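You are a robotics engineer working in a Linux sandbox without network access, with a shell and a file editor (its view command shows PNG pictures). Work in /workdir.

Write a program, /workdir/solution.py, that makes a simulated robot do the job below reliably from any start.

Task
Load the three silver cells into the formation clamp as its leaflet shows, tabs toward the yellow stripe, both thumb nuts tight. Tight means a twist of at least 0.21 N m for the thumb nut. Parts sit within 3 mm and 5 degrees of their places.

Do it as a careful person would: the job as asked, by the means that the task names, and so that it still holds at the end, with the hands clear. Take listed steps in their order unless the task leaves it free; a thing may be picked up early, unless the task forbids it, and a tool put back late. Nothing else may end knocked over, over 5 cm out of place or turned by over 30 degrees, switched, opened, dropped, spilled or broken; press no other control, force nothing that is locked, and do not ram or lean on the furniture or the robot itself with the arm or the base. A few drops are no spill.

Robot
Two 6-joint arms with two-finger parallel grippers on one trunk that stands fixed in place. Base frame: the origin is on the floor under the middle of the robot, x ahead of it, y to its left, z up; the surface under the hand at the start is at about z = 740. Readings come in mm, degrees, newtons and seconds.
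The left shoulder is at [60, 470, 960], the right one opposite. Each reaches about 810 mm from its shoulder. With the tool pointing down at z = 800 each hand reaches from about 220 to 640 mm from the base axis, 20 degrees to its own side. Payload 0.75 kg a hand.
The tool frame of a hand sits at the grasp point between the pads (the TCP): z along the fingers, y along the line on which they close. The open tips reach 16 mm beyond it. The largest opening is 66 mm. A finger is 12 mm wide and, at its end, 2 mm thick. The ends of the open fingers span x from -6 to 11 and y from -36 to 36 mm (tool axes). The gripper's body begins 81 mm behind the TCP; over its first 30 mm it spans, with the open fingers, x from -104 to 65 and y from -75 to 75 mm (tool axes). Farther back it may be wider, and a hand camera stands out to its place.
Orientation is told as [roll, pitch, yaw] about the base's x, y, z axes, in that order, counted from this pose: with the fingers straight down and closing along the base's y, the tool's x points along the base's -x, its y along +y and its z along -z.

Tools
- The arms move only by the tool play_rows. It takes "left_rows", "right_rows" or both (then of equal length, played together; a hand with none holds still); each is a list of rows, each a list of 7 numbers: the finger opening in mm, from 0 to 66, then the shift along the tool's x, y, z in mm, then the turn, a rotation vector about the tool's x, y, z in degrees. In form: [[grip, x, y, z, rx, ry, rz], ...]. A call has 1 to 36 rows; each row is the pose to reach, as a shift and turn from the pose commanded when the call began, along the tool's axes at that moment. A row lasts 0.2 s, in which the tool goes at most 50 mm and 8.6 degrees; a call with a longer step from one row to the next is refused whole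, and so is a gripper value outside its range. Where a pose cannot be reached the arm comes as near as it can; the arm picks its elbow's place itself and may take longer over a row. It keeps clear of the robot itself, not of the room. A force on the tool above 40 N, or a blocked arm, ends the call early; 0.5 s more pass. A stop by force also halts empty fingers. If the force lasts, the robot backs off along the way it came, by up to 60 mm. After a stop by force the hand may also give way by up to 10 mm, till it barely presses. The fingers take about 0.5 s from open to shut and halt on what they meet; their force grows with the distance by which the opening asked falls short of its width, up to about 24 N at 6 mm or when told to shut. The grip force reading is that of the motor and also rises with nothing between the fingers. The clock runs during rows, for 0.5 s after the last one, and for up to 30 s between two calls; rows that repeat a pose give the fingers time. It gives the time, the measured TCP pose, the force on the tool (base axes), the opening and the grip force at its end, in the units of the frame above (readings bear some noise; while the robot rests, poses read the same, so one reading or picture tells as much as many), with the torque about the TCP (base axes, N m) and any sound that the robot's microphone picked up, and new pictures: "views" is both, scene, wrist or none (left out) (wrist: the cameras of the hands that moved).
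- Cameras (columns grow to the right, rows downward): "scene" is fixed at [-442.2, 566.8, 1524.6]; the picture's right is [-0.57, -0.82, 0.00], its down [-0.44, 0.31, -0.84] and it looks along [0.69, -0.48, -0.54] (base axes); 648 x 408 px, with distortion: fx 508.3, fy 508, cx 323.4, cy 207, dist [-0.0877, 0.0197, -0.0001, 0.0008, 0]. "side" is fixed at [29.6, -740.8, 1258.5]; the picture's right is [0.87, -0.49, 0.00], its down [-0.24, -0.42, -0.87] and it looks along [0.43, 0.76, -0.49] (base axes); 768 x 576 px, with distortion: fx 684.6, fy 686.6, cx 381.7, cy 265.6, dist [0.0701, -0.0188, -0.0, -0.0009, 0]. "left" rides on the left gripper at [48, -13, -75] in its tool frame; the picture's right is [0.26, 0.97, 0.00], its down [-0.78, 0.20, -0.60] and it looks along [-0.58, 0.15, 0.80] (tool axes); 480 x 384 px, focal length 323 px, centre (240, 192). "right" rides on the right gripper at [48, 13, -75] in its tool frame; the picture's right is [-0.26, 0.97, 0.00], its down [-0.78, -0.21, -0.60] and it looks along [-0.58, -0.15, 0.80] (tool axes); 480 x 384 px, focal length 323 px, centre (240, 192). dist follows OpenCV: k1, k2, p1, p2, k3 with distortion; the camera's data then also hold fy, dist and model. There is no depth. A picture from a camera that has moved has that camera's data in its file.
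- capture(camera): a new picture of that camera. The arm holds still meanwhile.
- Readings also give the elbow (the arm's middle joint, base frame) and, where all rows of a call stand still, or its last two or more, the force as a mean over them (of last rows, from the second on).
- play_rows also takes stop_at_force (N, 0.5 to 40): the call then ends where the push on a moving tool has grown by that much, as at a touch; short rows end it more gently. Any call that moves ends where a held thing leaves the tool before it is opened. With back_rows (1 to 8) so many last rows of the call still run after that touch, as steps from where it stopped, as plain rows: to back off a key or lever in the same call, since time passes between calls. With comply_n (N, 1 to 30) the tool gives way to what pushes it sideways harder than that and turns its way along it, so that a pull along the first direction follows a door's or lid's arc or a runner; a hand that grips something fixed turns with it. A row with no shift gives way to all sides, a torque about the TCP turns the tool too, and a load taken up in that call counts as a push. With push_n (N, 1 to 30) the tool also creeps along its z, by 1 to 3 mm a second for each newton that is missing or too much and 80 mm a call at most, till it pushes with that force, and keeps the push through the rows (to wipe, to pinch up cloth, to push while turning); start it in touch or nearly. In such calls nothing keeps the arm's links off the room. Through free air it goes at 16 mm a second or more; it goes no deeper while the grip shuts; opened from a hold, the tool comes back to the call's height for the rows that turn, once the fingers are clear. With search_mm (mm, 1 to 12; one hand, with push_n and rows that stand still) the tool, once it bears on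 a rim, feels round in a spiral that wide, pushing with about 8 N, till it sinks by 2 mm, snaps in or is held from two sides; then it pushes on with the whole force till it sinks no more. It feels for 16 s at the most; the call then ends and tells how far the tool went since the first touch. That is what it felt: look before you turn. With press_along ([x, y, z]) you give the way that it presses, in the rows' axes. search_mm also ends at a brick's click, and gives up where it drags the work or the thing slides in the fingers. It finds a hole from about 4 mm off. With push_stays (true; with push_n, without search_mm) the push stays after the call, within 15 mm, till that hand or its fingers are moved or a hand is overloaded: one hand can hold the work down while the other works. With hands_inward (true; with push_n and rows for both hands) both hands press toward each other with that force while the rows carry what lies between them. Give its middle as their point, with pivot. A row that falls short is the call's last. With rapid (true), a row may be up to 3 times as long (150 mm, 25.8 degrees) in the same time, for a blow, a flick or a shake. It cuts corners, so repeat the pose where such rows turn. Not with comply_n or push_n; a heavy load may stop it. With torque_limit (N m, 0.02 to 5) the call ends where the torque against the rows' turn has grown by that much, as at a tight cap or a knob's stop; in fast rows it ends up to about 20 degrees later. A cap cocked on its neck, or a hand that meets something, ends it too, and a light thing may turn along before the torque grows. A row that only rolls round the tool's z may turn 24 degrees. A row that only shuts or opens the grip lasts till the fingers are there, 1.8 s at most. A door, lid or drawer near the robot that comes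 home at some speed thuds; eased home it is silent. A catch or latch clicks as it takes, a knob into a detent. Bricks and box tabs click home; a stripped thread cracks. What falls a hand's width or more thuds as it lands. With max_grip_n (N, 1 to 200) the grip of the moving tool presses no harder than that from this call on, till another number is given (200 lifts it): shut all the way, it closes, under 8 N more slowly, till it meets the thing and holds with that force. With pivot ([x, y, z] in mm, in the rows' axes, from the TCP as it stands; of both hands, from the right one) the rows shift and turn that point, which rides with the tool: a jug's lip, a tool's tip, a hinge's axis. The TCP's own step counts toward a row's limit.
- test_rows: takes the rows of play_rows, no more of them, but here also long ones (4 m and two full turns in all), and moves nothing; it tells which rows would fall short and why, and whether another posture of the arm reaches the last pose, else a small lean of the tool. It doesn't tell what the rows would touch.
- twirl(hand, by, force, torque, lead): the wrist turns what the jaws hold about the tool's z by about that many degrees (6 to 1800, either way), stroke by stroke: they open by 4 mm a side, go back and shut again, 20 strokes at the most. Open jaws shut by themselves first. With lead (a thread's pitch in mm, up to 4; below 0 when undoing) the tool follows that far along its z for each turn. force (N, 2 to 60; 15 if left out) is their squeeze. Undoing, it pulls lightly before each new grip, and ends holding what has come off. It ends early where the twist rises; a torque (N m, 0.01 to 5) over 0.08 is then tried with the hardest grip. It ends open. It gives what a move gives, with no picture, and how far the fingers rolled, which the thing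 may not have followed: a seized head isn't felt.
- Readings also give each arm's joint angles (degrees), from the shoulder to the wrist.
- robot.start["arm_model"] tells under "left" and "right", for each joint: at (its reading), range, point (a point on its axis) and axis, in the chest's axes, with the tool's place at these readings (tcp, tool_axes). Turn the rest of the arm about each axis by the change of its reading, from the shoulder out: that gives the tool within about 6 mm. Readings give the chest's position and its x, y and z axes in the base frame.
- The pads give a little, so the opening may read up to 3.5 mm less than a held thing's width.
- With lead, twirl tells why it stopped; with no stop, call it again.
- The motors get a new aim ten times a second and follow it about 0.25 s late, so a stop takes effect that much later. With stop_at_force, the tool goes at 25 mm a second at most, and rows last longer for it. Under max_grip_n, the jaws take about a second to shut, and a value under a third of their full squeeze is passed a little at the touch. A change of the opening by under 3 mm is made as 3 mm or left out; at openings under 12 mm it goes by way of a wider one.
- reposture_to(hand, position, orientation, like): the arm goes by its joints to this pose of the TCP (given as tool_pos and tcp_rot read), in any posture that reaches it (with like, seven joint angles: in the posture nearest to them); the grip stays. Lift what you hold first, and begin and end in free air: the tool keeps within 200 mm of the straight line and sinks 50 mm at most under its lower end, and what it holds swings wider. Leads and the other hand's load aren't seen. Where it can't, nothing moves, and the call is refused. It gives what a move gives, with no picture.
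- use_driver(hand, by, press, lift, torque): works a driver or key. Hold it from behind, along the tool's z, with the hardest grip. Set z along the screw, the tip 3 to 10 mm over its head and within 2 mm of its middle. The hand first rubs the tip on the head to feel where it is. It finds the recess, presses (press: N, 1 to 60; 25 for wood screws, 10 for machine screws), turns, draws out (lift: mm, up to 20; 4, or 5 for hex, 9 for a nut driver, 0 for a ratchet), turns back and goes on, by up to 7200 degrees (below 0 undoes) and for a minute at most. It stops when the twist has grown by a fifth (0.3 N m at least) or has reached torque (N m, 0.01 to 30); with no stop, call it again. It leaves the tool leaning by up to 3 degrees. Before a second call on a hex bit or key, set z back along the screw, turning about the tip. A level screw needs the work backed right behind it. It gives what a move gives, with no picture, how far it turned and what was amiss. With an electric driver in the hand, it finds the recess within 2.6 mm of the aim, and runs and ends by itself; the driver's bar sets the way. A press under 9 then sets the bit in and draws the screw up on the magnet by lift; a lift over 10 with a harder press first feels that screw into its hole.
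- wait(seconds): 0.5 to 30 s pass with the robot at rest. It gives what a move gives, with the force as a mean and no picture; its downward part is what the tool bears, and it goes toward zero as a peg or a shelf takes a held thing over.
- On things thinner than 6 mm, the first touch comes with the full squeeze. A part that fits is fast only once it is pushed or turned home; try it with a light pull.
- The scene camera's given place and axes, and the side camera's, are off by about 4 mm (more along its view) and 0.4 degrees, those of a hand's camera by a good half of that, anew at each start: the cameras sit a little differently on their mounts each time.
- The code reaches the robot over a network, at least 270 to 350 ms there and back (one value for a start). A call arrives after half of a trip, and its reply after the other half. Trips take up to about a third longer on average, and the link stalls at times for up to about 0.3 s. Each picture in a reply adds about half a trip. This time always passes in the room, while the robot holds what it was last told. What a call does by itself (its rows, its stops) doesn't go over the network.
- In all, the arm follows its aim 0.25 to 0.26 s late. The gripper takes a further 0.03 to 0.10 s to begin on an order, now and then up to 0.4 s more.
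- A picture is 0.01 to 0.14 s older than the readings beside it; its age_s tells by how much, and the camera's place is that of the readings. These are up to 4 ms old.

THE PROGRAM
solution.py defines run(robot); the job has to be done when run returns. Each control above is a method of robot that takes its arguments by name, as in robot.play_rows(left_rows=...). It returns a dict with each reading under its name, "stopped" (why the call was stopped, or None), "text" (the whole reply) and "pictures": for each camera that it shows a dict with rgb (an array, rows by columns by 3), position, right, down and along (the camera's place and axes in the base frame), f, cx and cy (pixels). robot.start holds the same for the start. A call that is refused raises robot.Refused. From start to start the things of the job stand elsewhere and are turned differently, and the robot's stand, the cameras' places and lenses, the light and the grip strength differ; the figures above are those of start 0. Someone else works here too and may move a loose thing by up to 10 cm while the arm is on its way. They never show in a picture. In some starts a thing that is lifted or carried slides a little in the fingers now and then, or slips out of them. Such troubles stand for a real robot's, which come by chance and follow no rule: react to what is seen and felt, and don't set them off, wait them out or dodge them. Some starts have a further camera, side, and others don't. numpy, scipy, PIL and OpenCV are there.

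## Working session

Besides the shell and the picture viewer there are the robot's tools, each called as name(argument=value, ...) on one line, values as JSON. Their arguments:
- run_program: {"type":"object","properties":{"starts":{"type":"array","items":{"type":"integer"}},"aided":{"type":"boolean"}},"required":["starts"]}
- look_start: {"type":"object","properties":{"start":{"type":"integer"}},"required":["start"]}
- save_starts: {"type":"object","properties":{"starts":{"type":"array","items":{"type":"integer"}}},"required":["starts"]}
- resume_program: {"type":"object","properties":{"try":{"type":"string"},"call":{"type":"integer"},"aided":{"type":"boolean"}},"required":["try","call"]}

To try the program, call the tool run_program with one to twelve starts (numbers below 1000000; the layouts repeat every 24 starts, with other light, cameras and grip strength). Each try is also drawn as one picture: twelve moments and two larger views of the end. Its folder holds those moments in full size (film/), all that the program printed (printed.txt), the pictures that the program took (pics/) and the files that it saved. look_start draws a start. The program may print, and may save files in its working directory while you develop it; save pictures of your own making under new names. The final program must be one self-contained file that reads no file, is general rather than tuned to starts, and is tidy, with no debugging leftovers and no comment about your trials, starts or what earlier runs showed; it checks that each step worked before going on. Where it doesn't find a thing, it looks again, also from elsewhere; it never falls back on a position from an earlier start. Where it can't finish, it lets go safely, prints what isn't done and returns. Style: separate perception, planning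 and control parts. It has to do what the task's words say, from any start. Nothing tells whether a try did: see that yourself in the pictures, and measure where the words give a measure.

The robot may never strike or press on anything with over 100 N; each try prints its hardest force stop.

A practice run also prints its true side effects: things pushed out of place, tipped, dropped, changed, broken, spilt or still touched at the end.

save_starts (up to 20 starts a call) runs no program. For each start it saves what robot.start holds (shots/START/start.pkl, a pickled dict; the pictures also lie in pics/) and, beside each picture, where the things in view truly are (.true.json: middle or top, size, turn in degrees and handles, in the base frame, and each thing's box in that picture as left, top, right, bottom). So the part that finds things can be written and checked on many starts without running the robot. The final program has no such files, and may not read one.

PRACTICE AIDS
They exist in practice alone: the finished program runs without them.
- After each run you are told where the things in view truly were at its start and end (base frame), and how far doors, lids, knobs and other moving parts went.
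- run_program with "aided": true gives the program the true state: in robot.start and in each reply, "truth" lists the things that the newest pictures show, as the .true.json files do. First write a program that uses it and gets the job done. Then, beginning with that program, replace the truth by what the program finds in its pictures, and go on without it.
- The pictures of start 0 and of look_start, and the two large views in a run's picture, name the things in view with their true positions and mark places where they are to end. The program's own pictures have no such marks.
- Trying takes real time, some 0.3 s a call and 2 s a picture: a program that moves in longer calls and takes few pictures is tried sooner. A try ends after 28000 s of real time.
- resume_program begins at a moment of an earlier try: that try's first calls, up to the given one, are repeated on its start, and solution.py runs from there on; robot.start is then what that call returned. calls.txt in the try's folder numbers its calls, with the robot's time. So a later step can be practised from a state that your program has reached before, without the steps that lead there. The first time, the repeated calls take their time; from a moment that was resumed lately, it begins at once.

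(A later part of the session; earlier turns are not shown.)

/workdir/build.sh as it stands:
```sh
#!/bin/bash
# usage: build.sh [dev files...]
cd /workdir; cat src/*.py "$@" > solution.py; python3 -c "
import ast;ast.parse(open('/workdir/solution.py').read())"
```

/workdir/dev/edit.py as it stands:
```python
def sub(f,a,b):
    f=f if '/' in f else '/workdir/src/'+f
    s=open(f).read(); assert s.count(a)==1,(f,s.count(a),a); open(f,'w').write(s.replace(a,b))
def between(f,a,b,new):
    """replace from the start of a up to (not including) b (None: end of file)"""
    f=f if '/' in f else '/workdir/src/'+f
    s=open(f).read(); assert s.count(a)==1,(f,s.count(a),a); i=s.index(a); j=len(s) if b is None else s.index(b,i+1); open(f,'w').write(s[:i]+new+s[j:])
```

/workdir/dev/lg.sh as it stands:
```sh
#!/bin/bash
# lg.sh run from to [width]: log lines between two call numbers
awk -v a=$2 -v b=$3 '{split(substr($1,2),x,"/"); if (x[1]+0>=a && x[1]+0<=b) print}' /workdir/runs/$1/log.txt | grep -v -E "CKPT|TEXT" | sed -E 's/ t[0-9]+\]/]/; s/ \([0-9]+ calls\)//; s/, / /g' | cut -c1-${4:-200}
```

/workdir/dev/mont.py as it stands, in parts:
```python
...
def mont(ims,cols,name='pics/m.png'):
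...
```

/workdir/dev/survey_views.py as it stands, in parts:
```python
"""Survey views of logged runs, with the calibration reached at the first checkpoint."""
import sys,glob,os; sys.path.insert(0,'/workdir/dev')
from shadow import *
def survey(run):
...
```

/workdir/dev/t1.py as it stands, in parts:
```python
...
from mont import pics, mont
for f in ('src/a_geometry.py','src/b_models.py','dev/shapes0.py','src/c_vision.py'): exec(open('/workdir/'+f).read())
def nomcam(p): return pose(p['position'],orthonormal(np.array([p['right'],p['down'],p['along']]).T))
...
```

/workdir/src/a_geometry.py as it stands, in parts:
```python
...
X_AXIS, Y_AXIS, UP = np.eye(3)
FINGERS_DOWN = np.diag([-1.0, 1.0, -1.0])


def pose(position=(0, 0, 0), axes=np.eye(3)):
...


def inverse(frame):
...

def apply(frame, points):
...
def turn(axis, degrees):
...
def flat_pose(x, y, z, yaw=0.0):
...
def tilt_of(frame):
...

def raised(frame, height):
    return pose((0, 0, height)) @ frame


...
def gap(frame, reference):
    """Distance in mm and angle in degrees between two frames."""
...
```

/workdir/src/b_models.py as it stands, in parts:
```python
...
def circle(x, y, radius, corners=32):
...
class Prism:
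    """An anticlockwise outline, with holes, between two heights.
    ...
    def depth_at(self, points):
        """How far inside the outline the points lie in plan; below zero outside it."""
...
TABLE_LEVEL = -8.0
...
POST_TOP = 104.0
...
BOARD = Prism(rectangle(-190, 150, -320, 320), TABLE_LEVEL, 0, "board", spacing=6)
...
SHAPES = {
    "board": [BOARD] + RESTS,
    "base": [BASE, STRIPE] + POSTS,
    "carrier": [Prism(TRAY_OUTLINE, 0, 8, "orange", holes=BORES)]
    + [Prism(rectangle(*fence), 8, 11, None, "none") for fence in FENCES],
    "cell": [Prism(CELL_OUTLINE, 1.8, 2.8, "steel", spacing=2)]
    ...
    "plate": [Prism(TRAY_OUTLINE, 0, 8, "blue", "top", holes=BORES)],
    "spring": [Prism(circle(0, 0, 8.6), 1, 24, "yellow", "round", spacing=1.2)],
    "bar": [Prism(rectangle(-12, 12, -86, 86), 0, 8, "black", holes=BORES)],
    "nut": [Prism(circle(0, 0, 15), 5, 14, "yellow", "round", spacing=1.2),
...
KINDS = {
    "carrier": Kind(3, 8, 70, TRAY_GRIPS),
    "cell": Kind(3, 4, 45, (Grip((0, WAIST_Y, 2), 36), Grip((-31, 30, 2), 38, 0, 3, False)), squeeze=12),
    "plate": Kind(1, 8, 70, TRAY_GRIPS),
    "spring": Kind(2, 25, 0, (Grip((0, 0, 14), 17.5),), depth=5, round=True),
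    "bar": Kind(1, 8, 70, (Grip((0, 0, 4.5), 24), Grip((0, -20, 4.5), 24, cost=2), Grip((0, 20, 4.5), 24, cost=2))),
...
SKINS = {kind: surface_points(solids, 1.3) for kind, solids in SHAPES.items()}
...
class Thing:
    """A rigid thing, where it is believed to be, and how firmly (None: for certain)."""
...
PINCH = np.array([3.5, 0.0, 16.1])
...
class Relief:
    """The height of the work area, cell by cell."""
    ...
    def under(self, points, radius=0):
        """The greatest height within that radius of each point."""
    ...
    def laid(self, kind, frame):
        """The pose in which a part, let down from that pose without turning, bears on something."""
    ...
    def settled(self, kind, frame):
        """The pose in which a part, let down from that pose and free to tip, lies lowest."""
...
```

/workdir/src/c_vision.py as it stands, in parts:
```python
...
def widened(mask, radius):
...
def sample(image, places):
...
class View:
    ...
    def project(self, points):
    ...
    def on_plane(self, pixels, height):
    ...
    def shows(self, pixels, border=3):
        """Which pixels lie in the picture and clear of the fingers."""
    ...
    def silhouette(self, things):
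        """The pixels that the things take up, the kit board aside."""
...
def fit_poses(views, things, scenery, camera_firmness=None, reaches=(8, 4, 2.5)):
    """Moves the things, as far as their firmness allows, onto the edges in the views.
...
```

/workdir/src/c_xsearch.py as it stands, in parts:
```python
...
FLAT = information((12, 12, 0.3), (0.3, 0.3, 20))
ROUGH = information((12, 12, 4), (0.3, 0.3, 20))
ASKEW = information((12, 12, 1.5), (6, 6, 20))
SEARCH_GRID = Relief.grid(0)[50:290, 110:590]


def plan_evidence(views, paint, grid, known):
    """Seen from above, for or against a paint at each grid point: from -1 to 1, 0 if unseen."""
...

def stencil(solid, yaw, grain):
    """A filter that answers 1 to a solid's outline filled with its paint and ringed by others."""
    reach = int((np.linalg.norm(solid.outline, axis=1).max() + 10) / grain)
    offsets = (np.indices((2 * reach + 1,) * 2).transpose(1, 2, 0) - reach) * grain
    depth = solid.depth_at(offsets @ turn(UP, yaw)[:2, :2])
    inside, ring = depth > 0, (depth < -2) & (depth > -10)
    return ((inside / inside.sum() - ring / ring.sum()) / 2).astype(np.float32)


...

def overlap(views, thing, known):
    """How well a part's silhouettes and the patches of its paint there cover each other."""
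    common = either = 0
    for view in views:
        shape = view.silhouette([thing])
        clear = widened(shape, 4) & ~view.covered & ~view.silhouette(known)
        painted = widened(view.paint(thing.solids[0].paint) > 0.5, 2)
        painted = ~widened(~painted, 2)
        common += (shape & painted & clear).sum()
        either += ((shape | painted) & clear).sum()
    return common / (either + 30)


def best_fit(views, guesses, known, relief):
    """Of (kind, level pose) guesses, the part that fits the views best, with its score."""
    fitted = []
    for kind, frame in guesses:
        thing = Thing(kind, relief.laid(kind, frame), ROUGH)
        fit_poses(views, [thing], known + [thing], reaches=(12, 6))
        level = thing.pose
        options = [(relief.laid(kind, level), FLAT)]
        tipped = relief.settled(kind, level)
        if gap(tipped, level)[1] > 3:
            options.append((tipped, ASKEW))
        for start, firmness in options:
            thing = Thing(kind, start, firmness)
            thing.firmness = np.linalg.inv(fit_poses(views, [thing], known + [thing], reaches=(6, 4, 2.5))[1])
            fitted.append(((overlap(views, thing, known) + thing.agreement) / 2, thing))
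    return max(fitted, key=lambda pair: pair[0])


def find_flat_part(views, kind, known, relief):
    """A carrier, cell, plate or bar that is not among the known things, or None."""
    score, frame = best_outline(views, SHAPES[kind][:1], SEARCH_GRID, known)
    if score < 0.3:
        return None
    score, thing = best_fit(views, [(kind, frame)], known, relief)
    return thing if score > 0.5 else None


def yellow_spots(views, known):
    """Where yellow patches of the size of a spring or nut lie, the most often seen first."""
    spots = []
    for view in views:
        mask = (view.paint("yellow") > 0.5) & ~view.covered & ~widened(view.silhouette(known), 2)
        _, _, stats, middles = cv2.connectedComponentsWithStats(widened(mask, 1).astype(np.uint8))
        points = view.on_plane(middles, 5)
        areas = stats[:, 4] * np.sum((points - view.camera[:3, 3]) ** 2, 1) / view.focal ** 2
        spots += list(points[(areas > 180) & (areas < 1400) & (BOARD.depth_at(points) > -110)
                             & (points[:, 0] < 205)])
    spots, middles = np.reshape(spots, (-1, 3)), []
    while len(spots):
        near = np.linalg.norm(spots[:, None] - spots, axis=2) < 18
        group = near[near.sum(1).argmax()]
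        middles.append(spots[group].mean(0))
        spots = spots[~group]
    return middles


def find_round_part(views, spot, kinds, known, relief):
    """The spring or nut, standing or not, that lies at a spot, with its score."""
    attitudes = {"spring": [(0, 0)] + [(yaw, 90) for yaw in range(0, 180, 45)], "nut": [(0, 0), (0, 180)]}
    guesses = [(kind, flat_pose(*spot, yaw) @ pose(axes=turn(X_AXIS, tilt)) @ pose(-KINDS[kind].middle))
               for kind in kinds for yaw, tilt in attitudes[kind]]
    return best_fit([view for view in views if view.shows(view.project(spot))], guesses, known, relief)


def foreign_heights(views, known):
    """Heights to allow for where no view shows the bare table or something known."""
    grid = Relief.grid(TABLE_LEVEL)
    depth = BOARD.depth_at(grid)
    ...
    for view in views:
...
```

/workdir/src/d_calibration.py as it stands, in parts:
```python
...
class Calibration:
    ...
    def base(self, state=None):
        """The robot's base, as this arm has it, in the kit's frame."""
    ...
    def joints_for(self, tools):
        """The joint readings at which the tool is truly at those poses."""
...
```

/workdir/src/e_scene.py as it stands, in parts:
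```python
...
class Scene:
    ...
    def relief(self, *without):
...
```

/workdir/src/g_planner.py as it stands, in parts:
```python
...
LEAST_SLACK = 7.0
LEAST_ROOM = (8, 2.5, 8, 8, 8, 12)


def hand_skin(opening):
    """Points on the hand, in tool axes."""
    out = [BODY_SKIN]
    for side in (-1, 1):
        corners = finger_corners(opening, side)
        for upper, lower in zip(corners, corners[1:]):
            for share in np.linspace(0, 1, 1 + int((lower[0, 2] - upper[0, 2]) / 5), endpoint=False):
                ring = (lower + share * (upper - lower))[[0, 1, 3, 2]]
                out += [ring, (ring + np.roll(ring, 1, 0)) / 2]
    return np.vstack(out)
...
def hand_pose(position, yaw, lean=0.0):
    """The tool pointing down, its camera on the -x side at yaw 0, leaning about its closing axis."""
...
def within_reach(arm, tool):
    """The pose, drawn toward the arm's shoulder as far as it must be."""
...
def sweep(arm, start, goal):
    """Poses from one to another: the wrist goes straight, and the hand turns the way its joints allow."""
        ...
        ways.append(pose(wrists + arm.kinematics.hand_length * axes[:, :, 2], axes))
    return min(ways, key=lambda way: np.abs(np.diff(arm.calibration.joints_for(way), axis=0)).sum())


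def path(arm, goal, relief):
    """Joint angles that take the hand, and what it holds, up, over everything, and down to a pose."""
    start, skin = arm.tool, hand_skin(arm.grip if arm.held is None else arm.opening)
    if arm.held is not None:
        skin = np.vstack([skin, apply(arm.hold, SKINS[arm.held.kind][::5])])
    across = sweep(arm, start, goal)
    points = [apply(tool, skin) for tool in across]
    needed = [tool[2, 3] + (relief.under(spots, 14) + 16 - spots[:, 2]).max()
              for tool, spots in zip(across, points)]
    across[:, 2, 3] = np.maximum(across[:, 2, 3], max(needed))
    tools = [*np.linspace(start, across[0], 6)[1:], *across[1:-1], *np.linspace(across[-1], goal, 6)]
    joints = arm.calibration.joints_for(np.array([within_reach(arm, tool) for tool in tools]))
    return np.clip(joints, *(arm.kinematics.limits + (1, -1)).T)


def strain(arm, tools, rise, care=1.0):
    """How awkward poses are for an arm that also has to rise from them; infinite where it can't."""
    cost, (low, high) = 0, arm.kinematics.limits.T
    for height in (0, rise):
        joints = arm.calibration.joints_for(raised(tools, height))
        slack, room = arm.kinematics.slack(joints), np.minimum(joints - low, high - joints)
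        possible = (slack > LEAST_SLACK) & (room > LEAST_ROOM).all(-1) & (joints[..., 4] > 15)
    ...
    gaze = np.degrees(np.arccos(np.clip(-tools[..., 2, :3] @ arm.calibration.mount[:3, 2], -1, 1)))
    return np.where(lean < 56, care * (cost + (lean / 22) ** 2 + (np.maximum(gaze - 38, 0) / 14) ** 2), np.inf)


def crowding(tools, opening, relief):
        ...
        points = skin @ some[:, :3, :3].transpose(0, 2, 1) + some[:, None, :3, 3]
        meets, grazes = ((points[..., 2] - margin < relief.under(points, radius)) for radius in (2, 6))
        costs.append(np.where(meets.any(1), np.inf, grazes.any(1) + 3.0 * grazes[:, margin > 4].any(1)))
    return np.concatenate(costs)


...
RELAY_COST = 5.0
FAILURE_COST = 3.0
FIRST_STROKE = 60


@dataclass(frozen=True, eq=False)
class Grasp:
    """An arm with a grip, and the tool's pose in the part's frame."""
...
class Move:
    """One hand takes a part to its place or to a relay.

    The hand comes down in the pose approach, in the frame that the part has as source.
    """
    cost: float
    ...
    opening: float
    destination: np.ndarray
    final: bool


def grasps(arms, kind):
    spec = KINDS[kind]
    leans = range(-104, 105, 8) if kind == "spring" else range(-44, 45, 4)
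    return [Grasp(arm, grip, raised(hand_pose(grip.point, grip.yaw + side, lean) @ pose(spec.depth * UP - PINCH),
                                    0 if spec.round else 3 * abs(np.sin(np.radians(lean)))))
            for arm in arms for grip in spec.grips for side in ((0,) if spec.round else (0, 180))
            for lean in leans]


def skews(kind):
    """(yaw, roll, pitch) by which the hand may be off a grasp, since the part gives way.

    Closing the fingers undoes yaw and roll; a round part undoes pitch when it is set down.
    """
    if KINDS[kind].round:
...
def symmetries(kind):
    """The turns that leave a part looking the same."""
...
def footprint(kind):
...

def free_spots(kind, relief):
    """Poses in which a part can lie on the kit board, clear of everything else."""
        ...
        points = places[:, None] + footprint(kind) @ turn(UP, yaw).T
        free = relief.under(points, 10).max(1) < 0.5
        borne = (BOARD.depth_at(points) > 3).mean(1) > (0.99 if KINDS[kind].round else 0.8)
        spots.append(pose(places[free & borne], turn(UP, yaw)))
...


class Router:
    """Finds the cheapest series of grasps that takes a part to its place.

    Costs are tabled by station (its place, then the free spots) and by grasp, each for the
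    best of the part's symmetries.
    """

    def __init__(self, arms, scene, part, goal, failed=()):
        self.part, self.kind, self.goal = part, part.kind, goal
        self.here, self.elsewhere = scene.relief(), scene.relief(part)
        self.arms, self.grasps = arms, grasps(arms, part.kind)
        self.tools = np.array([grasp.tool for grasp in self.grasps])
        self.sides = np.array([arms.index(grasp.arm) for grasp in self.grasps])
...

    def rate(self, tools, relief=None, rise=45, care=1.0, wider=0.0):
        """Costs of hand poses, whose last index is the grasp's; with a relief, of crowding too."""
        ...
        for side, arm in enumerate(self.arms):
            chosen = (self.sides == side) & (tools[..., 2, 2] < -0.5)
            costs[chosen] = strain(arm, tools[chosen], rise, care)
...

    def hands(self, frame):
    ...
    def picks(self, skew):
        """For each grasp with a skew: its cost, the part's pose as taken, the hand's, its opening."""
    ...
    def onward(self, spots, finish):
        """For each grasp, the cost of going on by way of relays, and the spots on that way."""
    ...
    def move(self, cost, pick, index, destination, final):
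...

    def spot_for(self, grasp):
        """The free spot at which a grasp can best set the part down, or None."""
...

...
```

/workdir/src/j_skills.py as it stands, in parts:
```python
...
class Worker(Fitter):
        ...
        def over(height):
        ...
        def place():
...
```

View /workdir/pics/m.png

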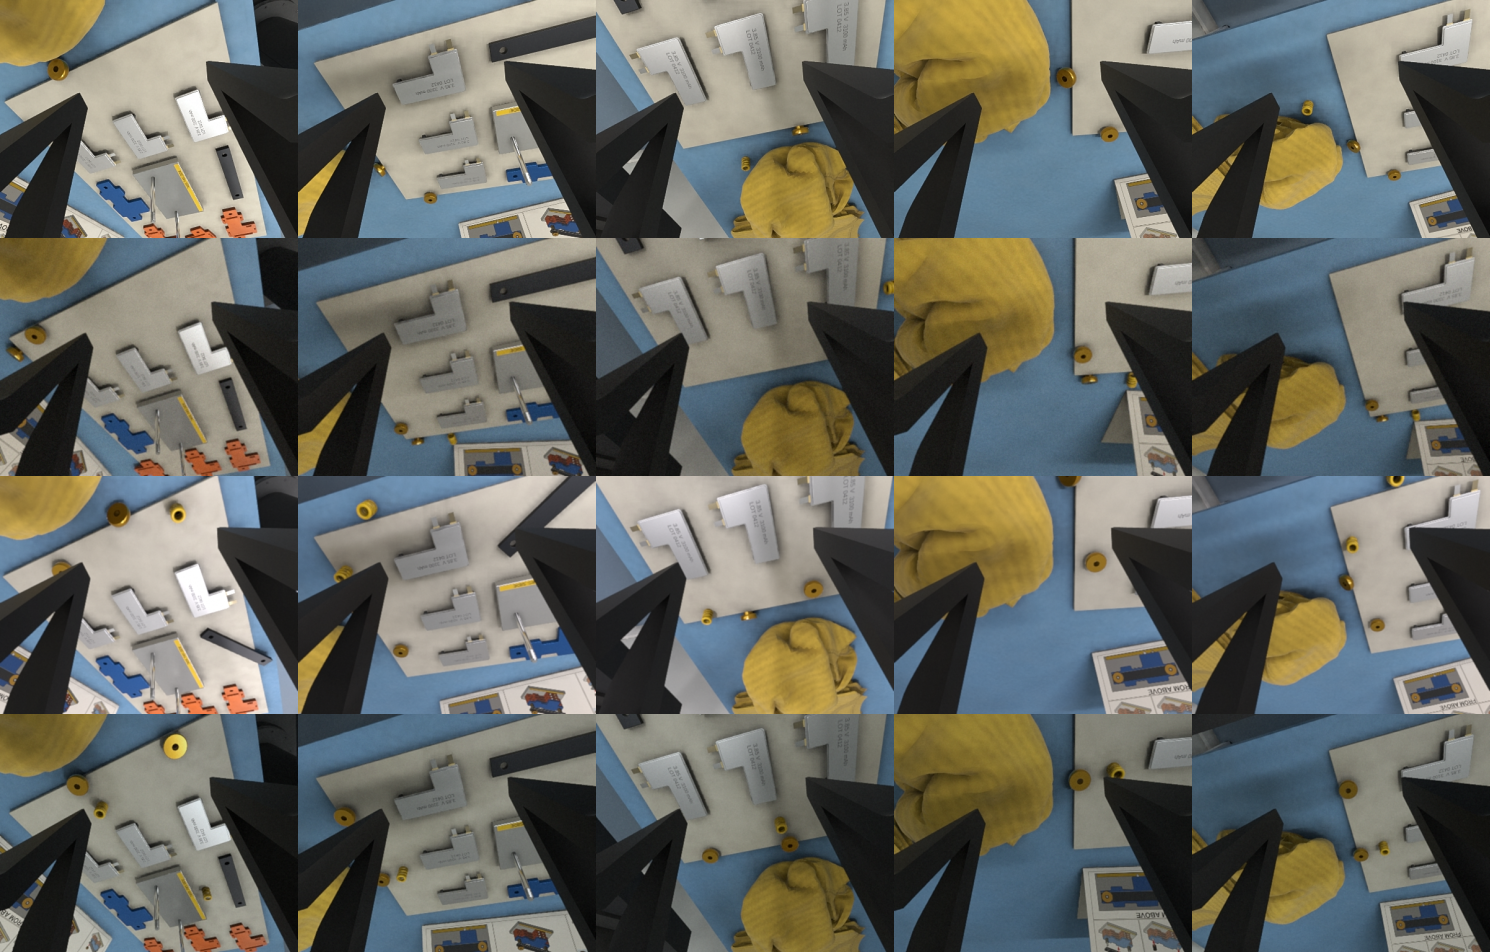

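```bash
cd /workdir && cat > /tmp/e1.py <<'E'
import sys; sys.path.insert(0,'/workdir/dev')
from edit import *
sub('a_geometry.py','''def raised(frame, height):''','''def upside_down(frame):
    return tilt_of(frame) > 125


def raised(frame, height):''')
sub('a_geometry.py','''FINGERS_DOWN = np.diag([-1.0, 1.0, -1.0])
''','''FINGERS_DOWN = np.diag([-1.0, 1.0, -1.0])
TURNED_OVER = np.diag([-1.0, 1.0, -1.0, 1.0])
''')
sub('b_models.py','''    "spring": [Prism(circle(0, 0, 8.6), 1, 24, "yellow", "round", spacing=1.2)],
''','''    "spring": [Prism(circle(0, 0, 8.9), 1, 24, "yellow", spacing=1.2),
               Prism(circle(0, 0, 8.6), 1, 24, "yellow", "flanks")],
''')
between('c_xsearch.py','def stencil(','def overlap(','''def stencil(solid, frame, grain):
    """A filter that answers 1 to a solid's outline filled with its paint and ringed by others."""
    reach = int((np.linalg.norm(solid.outline, axis=1).max() + 10) / grain)
    offsets = (np.indices((2 * reach + 1,) * 2).transpose(1, 2, 0) - reach) * grain
    depth = solid.depth_at(offsets @ frame[:2, :2])
    inside, ring = depth > 0, (depth < -2) & (depth > -10)
    return ((inside / inside.sum() - ring / ring.sum()) / 2).astype(np.float32)


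def best_outline(views, solids, grid, known, yaws=range(0, 360, 5), attitude=np.eye(4)):
    """The score and flat pose of the best match of some solids' outlines on a grid."""
    grain = grid[1, 0, 0] - grid[0, 0, 0]
    evidence = [plan_evidence(views, solid.paint, grid + solid.high * UP, known) for solid in solids]
    best = (-np.inf, None)
    for yaw in yaws:
        frame = flat_pose(0, 0, 0, yaw) @ attitude
        score = np.mean([cv2.filter2D(plan, -1, stencil(solid, frame, grain), borderType=cv2.BORDER_CONSTANT)
                         for plan, solid in zip(evidence, solids)], 0)
        if score.max() > best[0]:
            best = score.max(), pose(grid[np.unravel_index(score.argmax(), score.shape)]) @ frame
    return best


''')
between('c_xsearch.py','def best_fit(','def yellow_spots(','''def best_fit(views, guesses, known, relief):
    """Of (kind, level pose) guesses, the part that fits the views best, with its score.

    A part is taken to lie level and the right way up unless something else fits clearly better.
    """
    fitted = []
    for kind, frame in guesses:
        thing = Thing(kind, relief.laid(kind, frame), ROUGH)
        fit_poses(views, [thing], known + [thing], reaches=(12, 6))
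        level = thing.pose
        odd = 0.04 * (tilt_of(level) > 45 and kind != "spring")
        options = [(relief.laid(kind, level), FLAT, odd)]
        tipped = relief.settled(kind, level)
        if gap(tipped, level)[1] > 3:
            options.append((tipped, ASKEW, odd + 0.03))
        for start, firmness, handicap in options:
            thing = Thing(kind, start, firmness)
            thing.firmness = np.linalg.inv(fit_poses(views, [thing], known + [thing], reaches=(6, 4, 2.5))[1])
            score = (overlap(views, thing, known) + thing.agreement) / 2 - handicap
            fitted.append((score if thing.agreement > 0.4 else 0, thing))
    return max(fitted, key=lambda pair: pair[0])


def find_flat_part(views, kind, known, relief):
    """A carrier, cell, plate or bar that is not among the known things, or None."""
    attitudes = [np.eye(4)] if kind == "bar" else [np.eye(4), TURNED_OVER]
    for grid in (SEARCH_GRID, CLAMP_GRID + 30 * UP, CLAMP_GRID + 60 * UP):
        matches = [best_outline(views, SHAPES[kind][:1], grid, known, attitude=attitude) for attitude in attitudes]
        guesses = [(kind, frame) for score, frame in matches if score > 0.3]
        score, thing = best_fit(views, guesses, known, relief) if guesses else (0, None)
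        if score > 0.5:
            return thing
    return None


''')
sub('c_xsearch.py','''SEARCH_GRID = Relief.grid(0)[50:290, 110:590]
''','''SEARCH_GRID = Relief.grid(0)[50:290, 110:590]
CLAMP_GRID = Relief.grid(0)[110:250, 260:440]
''')
sub('c_xsearch.py','''    attitudes = {"spring": [(0, 0)] + [(yaw, 90) for yaw in range(0, 180, 45)], "nut": [(0, 0), (0, 180)]}
''','''    attitudes = {"spring": [(0, 0)] + [(yaw, 90) for yaw in range(0, 180, 45)],
                 "nut": [(0, 0), (0, 180)] + [(yaw, 90) for yaw in range(0, 360, 60)]}
''')
between('c_xsearch.py','def foreign_heights(',None,'''def sight_lines(view, known):
    """For each pixel, 1 if it shows the bare table, the kit board or something known; else 0."""
    pixels = np.indices(view.covered.shape)[::-1].transpose(1, 2, 0)
    ground = view.on_plane(pixels, TABLE_LEVEL)
    depth, tint = BOARD.depth_at(ground), np.dstack([view.red, view.blue])
    clear = (depth > -12) & (np.linalg.norm(tint, axis=2) < 0.2) | widened(view.silhouette(known), 3)
    rim = ~view.covered & (depth < -6) & (depth > -30)
    if rim.sum() > 500:
        clear |= np.linalg.norm(tint - np.median(tint[rim], 0), axis=2) < 0.2
    return ~widened(~clear, 1)


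def foreign_heights(views, known):
    """Heights to allow for where no view shows the bare table, and for what overhangs from there."""
    lines = [sight_lines(view, known) for view in views]

    def blocked(height):
        """For each cell at a height, how many views see something foreign that way; 0 if one sees through."""
        count, free = 0, False
        for view, clear in zip(views, lines):
            pixels = view.project(Relief.grid(height))
            seen = view.shows(pixels)
            count, free = count + seen, free | seen & (sample(clear, pixels) > 0.5)
        return np.where(free, 0, count), free

    grid = Relief.grid(TABLE_LEVEL)
    bare = (BOARD.depth_at(grid) > -6) | (grid[..., 0] < BOARD.outline[:, 0].min()) | blocked(TABLE_LEVEL)[1]
    foreign = widened(~widened(bare, 6), 6)
    inward = cv2.distanceTransform(foreign.astype(np.uint8), cv2.DIST_L2, 5) * Relief.GRAIN
    behind = grid[..., 0] > BOARD.outline[:, 0].max() + 50
    heights = np.minimum(1.5 * inward, np.where(behind, 270, 100))
    for height in range(30, 100, 10):
        hull = widened(foreign, 25) & (blocked(TABLE_LEVEL + height)[0] >= 2)
        heights = np.maximum(heights, (height + 8) * widened(~widened(~hull, 4), 6))
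    return TABLE_LEVEL + heights


''')
E
python3 /tmp/e1.py && ./build.sh && cat > dev/t_hull.py <<'E'
import sys,time; sys.path.insert(0,'/workdir/dev')
from survey_views import *
from mont import mont
ims=[]
for s in sys.argv[1:]:
    w,V=survey('031_start'+s); t=time.time(); H=foreign_heights(V,w.scene.things); print(s,time.time()-t)
    for h in (H,):
        im=cv2.applyColorMap(np.clip((np.maximum(h,Relief(w.scene.things).heights)+8)*2.2,0,255).astype(np.uint8),cv2.COLORMAP_TURBO)[60:330,30:330]
        old=(w.scene.ground>10).astype(np.uint8)[60:330,30:330]; im[cv2.dilate(old,None)!=old]=255
        ims.append(cv2.resize(im[::-1,::-1],None,fx=1.2,fy=1.2))
mont(ims,4,'/workdir/pics/m.png')
E
python3 dev/t_hull.py 24 25 27 28 30 32 34 35
```

```text
24 1.6298885345458984
25 1.486415147781372
27 1.5703165531158447
28 1.481553077697754
30 1.5071489810943604
32 1.7402853965759277
34 1.4786810874938965
35 1.4766123294830322
```

View /workdir/pics/m.png

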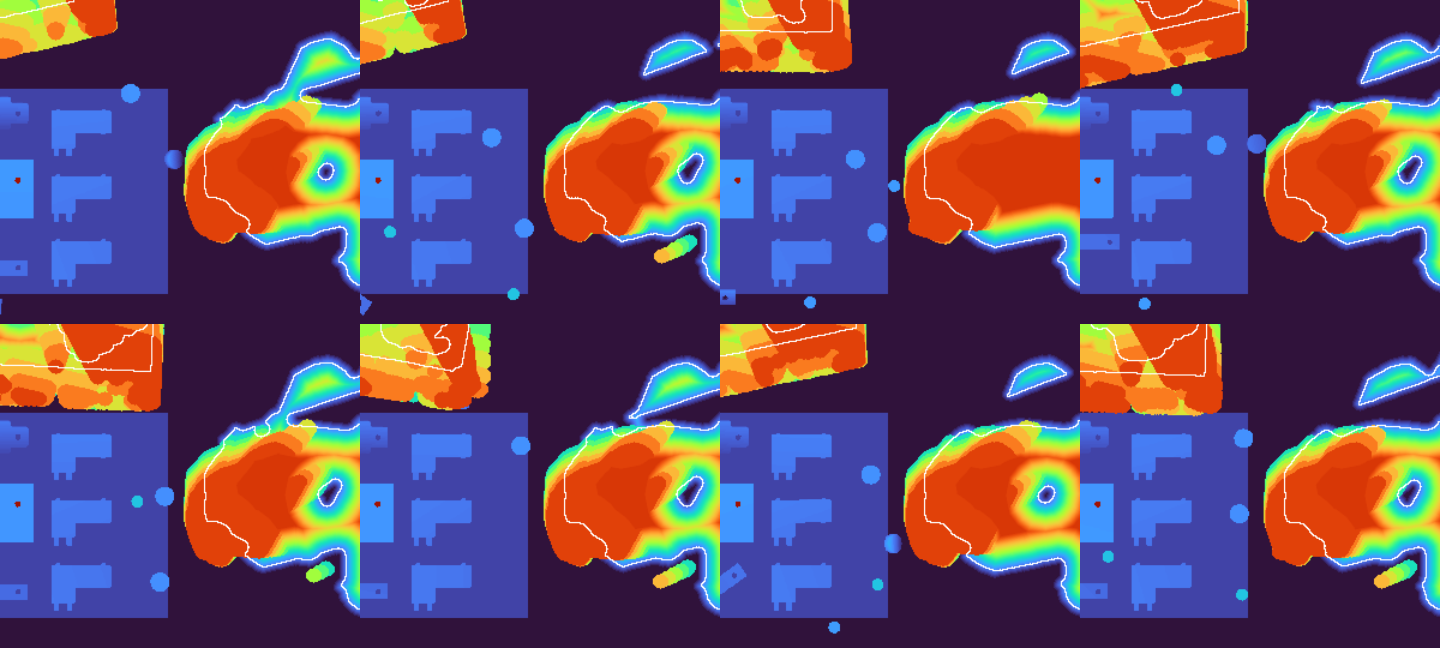

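```bash
cd /workdir && cat > /tmp/e2.py <<'E'
import sys; sys.path.insert(0,'/workdir/dev')
from edit import *
sub('c_xsearch.py','''    behind = grid[..., 0] > BOARD.outline[:, 0].max() + 50
    heights = np.minimum(1.5 * inward, np.where(behind, 270, 100))
    for height in range(30, 100, 10):
        hull = widened(foreign, 25) & (blocked(TABLE_LEVEL + height)[0] >= 2)
''','''    beyond = grid[..., 0] - BOARD.outline[:, 0].max()
    heights = np.minimum(1.5 * inward, np.where(beyond > 50, 270, 100))
    around = widened(foreign & (beyond < 0), 25)
    for height in range(30, 100, 10):
        hull = around & (blocked(TABLE_LEVEL + height)[0] >= 2)
''')
# ---- planner
sub('g_planner.py','''LEAST_ROOM = (8, 2.5, 8, 8, 8, 12)
''','''LEAST_ROOM = (8, 2.5, 8, 8, 8, 12)
STEEPEST_LEAN = 68.0
CARRYING_HEIGHT = 35.0
# The robot keeps its hands out of the space behind this x and below this z of its own frame.
TRUNK_CORNER = (190.0, 842.0)


def trunk_heights(arm):
    """The space that the robot keeps for itself, as heights over the work area."""
    cells = apply(inverse(arm.calibration.base()), Relief.grid(0))
    return np.where(cells[..., 0] < TRUNK_CORNER[0], TRUNK_CORNER[1] - cells[..., 2], TABLE_LEVEL)
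''')
sub('g_planner.py','''    return min(ways, key=lambda way: np.abs(np.diff(arm.calibration.joints_for(way), axis=0)).sum())''',
'''    return min(ways, key=lambda way: np.sum(np.diff(arm.calibration.joints_for(way), axis=0) ** 2))''')
between('g_planner.py','def path(','def strain(','''def path(arm, goal, relief):
    """Joint angles that take the hand over everything to a pose; with a part in it, no higher than need be."""
    start, skin = arm.tool, hand_skin(arm.grip if arm.held is None else arm.opening)
    if arm.held is not None:
        skin = np.vstack([skin, apply(arm.hold, SKINS[arm.held.kind][::5])])
    across = sweep(arm, start, goal)
    points = np.array([apply(tool, skin) for tool in across])
    needed = across[:, 2, 3] + (relief.under(points, 14) + 16 - points[..., 2]).max(1)
    if arm.held is None:
        across[:, 2, 3] = np.maximum(across[:, 2, 3], needed.max())
    else:
        needed = np.maximum(needed, across[:, 2, 3] + CARRYING_HEIGHT - points[..., 2].min(1))
        needed[[0, -1]] = np.maximum(needed, across[:, 2, 3])[[0, -1]]
        marks = np.r_[0, np.cumsum(np.linalg.norm(np.diff(points[..., :2], axis=0), axis=2).max(1))]
        across[:, 2, 3] = (needed - np.maximum(np.abs(marks - marks[:, None]) - 12, 0)).max(1)
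    tools = [*np.linspace(start, across[0], 6)[1:], *across[1:-1], *np.linspace(across[-1], goal, 6)]
    joints = arm.calibration.joints_for(np.array([within_reach(arm, tool) for tool in tools]))
    return np.clip(joints, *(arm.kinematics.limits + (1, -1)).T)


''')
sub('g_planner.py','''    return np.where(lean < 56, care * (cost + (lean / 22) ** 2 + (np.maximum(gaze - 38, 0) / 14) ** 2), np.inf)''',
'''    cost = cost + (lean / 22) ** 2 + np.maximum(lean - 54, 0) / 2 + (np.maximum(gaze - 38, 0) / 14) ** 2
    return np.where(lean < STEEPEST_LEAN, care * cost, np.inf)''')
sub('g_planner.py','''        meets, grazes = ((points[..., 2] - margin < relief.under(points, radius)) for radius in (2, 6))
        costs.append(np.where(meets.any(1), np.inf, grazes.any(1) + 3.0 * grazes[:, margin > 4].any(1)))''',
'''        meets, grazes, nears = ((points[..., 2] - margin < relief.under(points, radius)) for radius in (2, 6, 12))
        cost = grazes.any(1) + 6.0 * grazes[:, margin > 4].any(1) + 1.5 * nears[:, margin > 4].any(1)
        costs.append(np.where(meets.any(1), np.inf, cost))''')
sub('g_planner.py','''FIRST_STROKE = 60
''','''FIRST_STROKE = 60
# A part that lies upside down is stood on its edge, at this tilt, and left to tip onto its foot.
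TOPPLING_TILT = {"carrier": 74, "plate": 74, "cell": 74, "nut": 96}
''')
sub('g_planner.py','''    """One hand takes a part to its place or to a relay.

    The hand comes down in the pose approach, in the frame that the part has as source.
    """''','''    """One hand takes a part to its place, to a relay, or onto its edge to turn it over.

    The hand comes down in the pose approach, in the frame that the part has as source.
    """''')
sub('g_planner.py','''    destination: np.ndarray
    final: bool


def grasps(arms, kind):
    spec = KINDS[kind]
    leans = range(-104, 105, 8) if kind == "spring" else range(-44, 45, 4)
    return [Grasp(arm, grip, raised(hand_pose(grip.point, grip.yaw + side, lean) @ pose(spec.depth * UP - PINCH),
                                    0 if spec.round else 3 * abs(np.sin(np.radians(lean)))))
            for arm in arms for grip in spec.grips for side in ((0,) if spec.round else (0, 180))
            for lean in leans]
''','''    destination: np.ndarray
    final: bool

    @property
    def topples(self):
        return 60 < tilt_of(self.destination) < 120


def grasps(arms, kind, inverted):
    """The grasps of a part from above, or from below if it lies upside down."""
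    spec, out = KINDS[kind], []
    leans = range(-104, 105, 8) if kind == "spring" else range(-48, 49, 4) if inverted else range(-44, 45, 4)
    for arm, grip, side, lean in product(arms, spec.grips, (0,) if spec.round else (0, 180), leans):
        tool = hand_pose(grip.point, grip.yaw + side, lean + 180 * inverted) @ pose(spec.depth * UP - PINCH)
        lift = 0 if spec.round else 3 * abs(np.sin(np.radians(lean)))
        out.append(Grasp(arm, grip, raised(tool, -lift - 1.5 if inverted else lift)))
    return out
''')
sub('g_planner.py','''        free = relief.under(points, 10).max(1) < 0.5
''','''        free = (relief.under(points, 10).max(1) < 0.5) & (relief.under(points, 40).max(1) < 60)
''')
sub('g_planner.py','''class Router:
    """Finds the cheapest series of grasps that takes a part to its place.

    Costs are tabled by station (its place, then the free spots) and by grasp, each for the
    best of the part's symmetries.
    """

    def __init__(self, arms, scene, part, goal, failed=()):
        self.part, self.kind, self.goal = part, part.kind, goal
        self.here, self.elsewhere = scene.relief(), scene.relief(part)
        self.arms, self.grasps = arms, grasps(arms, part.kind)
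''','''def standing(kind, attitude):
    """A part's pose in an attitude, with its lowest point at height zero."""
    return raised(attitude, -apply(attitude, SKINS[kind])[:, 2].min())


def on_edge(kind):
    """The pose, over its flat one, from which a part tips onto its foot."""
    edge = np.array([SHAPES[kind][0].outline[:, 0].max(), 0, 0])
    return standing(kind, pose(edge, turn(Y_AXIS, TOPPLING_TILT[kind])) @ pose(-edge))


class Router:
    """Finds the cheapest series of grasps that takes a part to its place, or that turns it over.

    Costs are tabled by station and by grasp, each for the best of the part's symmetries.
    """

    def __init__(self, arms, scene, part, goal, failed=()):
        self.part, self.kind, self.goal = part, part.kind, goal
        self.here, self.elsewhere = scene.relief(), scene.relief(part)
        self.inverted = part.kind in TOPPLING_TILT and upside_down(part.pose)
        self.arms, self.grasps = arms, grasps(arms, part.kind, self.inverted)
''')
sub('g_planner.py','''(tools[..., 2, 2] < -0.5)''','''(tools[..., 2, 2] < -np.cos(np.radians(STEEPEST_LEAN)))''')
between('g_planner.py','    def spot_for(',None,'''    def stations(self):
        """The poses in which the part, the way up that it is, can be set aside."""
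        attitude = standing(self.kind, TURNED_OVER) if self.inverted else np.eye(4)
        return free_spots(self.kind, self.elsewhere, attitude) @ attitude

    def spot_for(self, grasp):
        """The free spot at which a grasp can best set the part down, or None."""
        index = np.flatnonzero((self.sides == self.arms.index(grasp.arm))
                               & (self.tools == grasp.tool).all((1, 2)))
        places = self.stations()[:300 * len(index)]
        costs = np.array([self.rate(self.hands(place))[:, index].min() for place in places])
        for spot in costs.argsort()[:20]:
            costs = self.rate(self.hands(places[spot]), self.elsewhere)[:, index]
            if costs.min() < np.inf:
                return places[spot] @ self.turns[costs.argmin()]
        return None

    def endings(self):
        """The poses in which a way may end, and the cost of each grasp in each of them."""
        if self.inverted:
            spots = free_spots(self.kind, self.elsewhere, np.eye(4))
            if self.kind == "nut":
                spots = (spots[:40, None] @ self.turns).reshape(-1, 4, 4)
            poses = spots @ on_edge(self.kind)
            costs = self.rate(poses[:, None] @ self.tools, self.elsewhere)
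            level = np.abs(self.tools[:, 1, 1]) > 0.9
            return poses, np.where(level, costs, np.inf)
        poses = self.goal @ self.turns
        costs = self.rate(poses[:, None] @ self.tools, self.elsewhere, POST_TOP + 15 - self.goal[2, 3], care=2)
        if self.kind == "nut":
            costs = np.max([np.roll(costs, n, 0) for n in range(FIRST_STROKE // 15 + 1)], 0)
        return poses, np.where([grasp.grip.final for grasp in self.grasps], costs, np.inf)

    def first_move(self):
        """The first move of the best way, or None where there is no way."""
        poses, ends = self.endings()
        finish, options, best = ends.min(0, initial=np.inf), [], None
        for skew in skews(self.kind):
            options.append(self.picks(skew))
            totals = options[-1][0] + finish
            if not skew[2] and totals.min() < (best.cost if best else np.inf):
                index = totals.argmin()
                best = self.move(totals[index], options[-1], index, poses[ends[:, index].argmin()], not self.inverted)
            if best and best.cost < RELAY_COST + 1:
                return best
        places = self.stations()
        spots = np.array([self.rate(self.hands(place)).min(0) for place in places])
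        starts, checked = np.array([option[0] for option in options]), {}
        while len(places):
            cost, ways = self.onward(spots, finish)
            option, index = np.unravel_index((starts + cost).argmin(), starts.shape)
            total = starts[option, index] + cost[index]
            if total >= (best.cost if best else np.inf):
                break
            if all(spot in checked for spot in ways[index]):
                spot = ways[index][0]
                return self.move(total, options[option], index, places[spot] @ self.turns[checked[spot][index]], False)
            for spot in ways[index]:
                costs = self.rate(self.hands(places[spot]), self.elsewhere)
                spots[spot], checked[spot] = costs.min(0), costs.argmin(0)
        return best


''')
between('g_planner.py','def free_spots(','def standing(','''def free_spots(kind, relief, attitude):
    """Flat poses over which a part in an attitude can lie on the kit board, clear of everything else."""
    spacing, yaws = (35, [0]) if KINDS[kind].round else (14, range(0, 360, 15))
    places = np.mgrid[-165:140:spacing, -295:301:spacing, 0:1].reshape(3, -1).T
    spots = []
    for yaw in yaws:
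        points = places[:, None] + apply(attitude, footprint(kind)) @ turn(UP, yaw).T
        free = (relief.under(points, 10).max(1) < 0.5) & (relief.under(points, 30).max(1) < 60)
        borne = (BOARD.depth_at(points) > 3).mean(1) > (0.99 if KINDS[kind].round else 0.8)
        spots.append(pose(places[free & borne], turn(UP, yaw)))
    spots = np.concatenate(spots)
    return spots[np.random.default_rng(0).permutation(len(spots))[:900]]


''')
E
python3 /tmp/e2.py && ./build.sh && cat dev/t_plan.py | head -40
```

```text
import sys; sys.path.insert(0,'/workdir/dev'); sys.path.insert(0,'/workdir')
from replay import *; from dump import things, N
load_src(globals())
def truth_scene(s):
    T=things(s); b=[t for t in T if t['name']=='clamp base'][0]['centre']; o=np.array([b[0]+14,b[1],748.]); sc=Scene()
    mid={'carrier':(-11.5,0,5.5),'cell':(-19,0,2),'plate':(-12,0,4),'bar':(0,0,4),'spring':(0,0,12.5),'nut':(0,0,7)}
    g=Relief.grid(0); r=np.hypot(g[...,0]-10,g[...,1]+470); sc.ground=np.maximum(sc.ground,np.where(r<85,np.minimum(1.5*(85-r),100)-8,-8)); m=(g[...,0]>212)&(g[...,1]>-305); sc.ground[m]=np.minimum(2.5*(g[...,0]-212),270)[m]
    for t in T:
        k={'car':'carrier','spr':'spring'}.get(N.get(t['name']),N.get(t['name']))
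        if k not in mid: continue
        c=np.array(t['centre'])-o; R=turn(UP,t['yaw']+90)
        if k=='spring' and t['tilt']>80: R=turn(X_AXIS,90)
        P=pose(c,R)@pose(-np.array(mid[k]))
        if 0<t['tilt']<80: P=Relief([],sc.ground).settled(k,P)
        sc.parts.append(Thing(k,P))
    class R: pass
    r=R(); r.start=pickle.load(open(f'/workdir/shots/{s}/start.pkl','rb')); arms=[Arm(r,'right'),Arm(r,'left')]
    for a in arms: a.calibration.restart(pose(-o))
    return sc,arms
STEPS=[('carrier',0,14),('cell',0,22),('carrier',0,26),('cell',0,34),('carrier',0,38),('cell',0,46),('plate',0,50),('spring',70,58),('spring',-70,58),('bar',0,83),('nut',70,91),('nut',-70,91)]
if __name__=='__main__':
  for s in map(int,sys.argv[1:]):
    sc,arms=truth_scene(s); out=[]; t=time.time()
    for k,y,z in STEPS:
        txt=k[:2]+':'
        for n in range(5):
            ms=[m for m in (Router(arms,sc,p,flat_pose(0,y,z)).first_move() for p in sc.parts if p.kind==k and not p.placed) if m]
            if not ms: txt+='NONE!!'; break
            m=min(ms,key=lambda m:m.cost); f=lambda T:'%d'%round(angle_between(T[:3,2],-UP)); a,b=f(m.source@m.approach),f(m.destination@m.grasp.tool); sk=gap(m.approach,m.grasp.tool)[1]
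            txt+=('[%.0f]'%m.cost if n==0 else '+')+m.grasp.arm.side[0].upper()+['','l','e','e'][KINDS[k].grips.index(m.grasp.grip)]+a+('>'+b if a!=b else '')+('s%d'%round(sk) if sk>1 else ''); m.part.pose=m.destination
            if m.final: m.part.placed=True; break
        out.append(txt)
    print(s,'%.0fs'%(time.time()-t),' '.join(out),flush=True)
```

```bash
cd /workdir && grep -n -E "discover|plan|SETBACK" runs/031_start29/log.txt | sed -E 's/ t[0-9]+\]/]/' | cut -c1-170 | sed -n '1,40p' | grep -v "plan === \(carrier\|cell\)"; dev/lg.sh 031_start31 322 345 300 | grep -E "look|discover|plan|SETB" | sed -E 's/\| .*//' | cut -c1-170
```

```text
12:[26/11] discover 13.3s carrier(-116.6 215.5 -0.4 y-0.1 t0.2) 621/718 carrier(-8.1 215.6 -0.2 y-0.2 t0.5) 726/842 carrier(100.4 215.5 -0.0 y-0.1 t0.6) 632/747 cell(-120
13:[26/11] discover 0.5s 
16:[30/13] discover 0.8s 
242:[230/81] discover 0.5s plate(112.1 0.2 0.3 y0.0 t0.4) 320/339
252:[249/90] discover 0.6s 
255:[254/92] discover 0.9s 
265:[273/101] discover 0.6s 
268:[278/103] discover 0.8s 
278:[296/112] discover 0.4s 
281:[301/114] discover 0.5s 
282:[301/114] plan === plate right grip(0, -12.0, 4.5) lean 36 skew 16 cost 20.8 final True (111.7 0.0 -0.1 y-0.1 t0.5) -> (-1.0 0.1 51.5 y-0.0 t0.0) (75 calls)
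323:[337/126] plan === spring right grip(0, 0, 14) lean 32 skew 0 cost 6.5 final True (-177.8 -298.8 -0.9 y92.0 t0.1) -> (-0.5 69.6 59.5 y119.9 t0.0) (0 calls)
325:[340/127] discover 0.0s 
326:[340/127] !!! SETBACK the spring is not where it was
330:[343/128] discover 0.3s spring(-90.2 -278.1 8.5 y116.6 t90.0) 22/22
332:[343/128] plan === spring right grip(0, 0, 14) lean 0 skew 0 cost 6.6 final False (99.9 -350.4 -8.3 y21.2 t0.2) -> (-130.0 20.0 0.0 y0.0 t0.0) (0 calls)
350:[361/133] plan === spring left grip(0, 0, 14) lean 16 skew 0 cost 1.6 final True (-128.4 18.8 0.0 y-30.4 t0.3) -> (-0.6 69.6 59.5 y59.9 t0.0) (0 calls)
386:[394/144] !!! SETBACK the spring is not down on the stack
390:[397/145] discover 0.0s 
392:[397/145] plan === spring left grip(0, 0, 14) lean 24 skew 0 cost 3.5 final True (0.2 69.9 64.2 y30.0 t0.4) -> (-0.5 69.9 59.5 y89.9 t0.0) (0 calls)
393:[398/145] !!! SETBACK a move was refused: row 4 steps farther than a row can; nothing moved
397:[401/146] discover 0.0s 
399:[401/146] plan === spring left grip(0, 0, 14) lean 16 skew 0 cost 4.7 final True (0.2 70.0 64.4 y-135.0 t0.2) -> (-0.4 69.9 59.5 y-135.1 t0.0) (0 calls)
413:[413/150] plan === spring right grip(0, 0, 14) lean 48 skew 12 cost 18.5 final False (-67.9 -266.9 8.5 y-78.4 t90.0) -> (-165.0 -120.0 0.0 y90.0 t0.0) (0 calls)
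425:[428/153] !!! SETBACK the right arm was stopped: out of reach
427:[429/153] !!! SETBACK the right arm was stopped: out of reach
429:[430/153] !!! SETBACK the right arm was stopped: out of reach
431:[431/153] !!! SETBACK the right arm was stopped: out of reach
432:[431/153] !!! SETBACK the right hand could not be got clear
[322/110] look r (1 -11 43) corr -0.3 -0.0 0.2 bas 72/88 car 62/63 cel 74/78 
[326/111] look r (-2 -11 67) corr 0.1 -0.1 0.1 bas 145/175 car 82/84 cel 91/102 
[328/112] look r (27 -58 128) corr -0.3 0.6 0.9 boa 54/54 bas 22/26 car 17/18 cel 40/51 
[330/113] look r (81 -17 165) corr -0.6 -0.3 0.6 boa 68/68 bas 223/299 car 48/55 car 52/53 cel 89/110 
[330/113] discover 0.5s plate(111.9 0.5 0.2 y0.1 t0.5) 352/372
[330/113] plan === plate right grip(0 -12.0 4.5) lean 32 skew 8 cost 11.0 final True (111.9 0.5 0.2 y0.1 t0.5) -> (-0.4 0.9 51.5 y0.2 t0.0)
[333/114] look r (112 -12 46) corr 0.3 0.0 0.0 bas 12/32 car 1/25 pla 36/165 
[333/114] discover 0.5s plate(105.1 -29.1 0.2 y-0.5 t0.6) 196/202
[333/114] !!! SETBACK the plate is not where it was
[336/115] look r (111 -13 79) corr 0.3 0.0 0.1 boa 20/22 bas 42/65 car 8/28 pla 225/225 
[336/115] discover 0.0s 
[336/115] plan === plate right grip(0 -12.0 4.5) lean 24 skew 8 cost 7.5 final True (105.1 -29.1 0.3 y-0.5 t0.7) -> (-0.4 0.7 51.5 y0.2 t0.0)
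[338/116] look r (105 -39 45) corr -0.0 -0.0 -0.1 bas 11/25 car 0/24 pla 163/163 
[340/117] look r (102 -41 13) corr 0.2 -0.0 -0.0 pla 131/135 
[345/118] look r (103 -40 28) corr 0.4 0.0 0.2 bas 15/18 pla 97/102 
```

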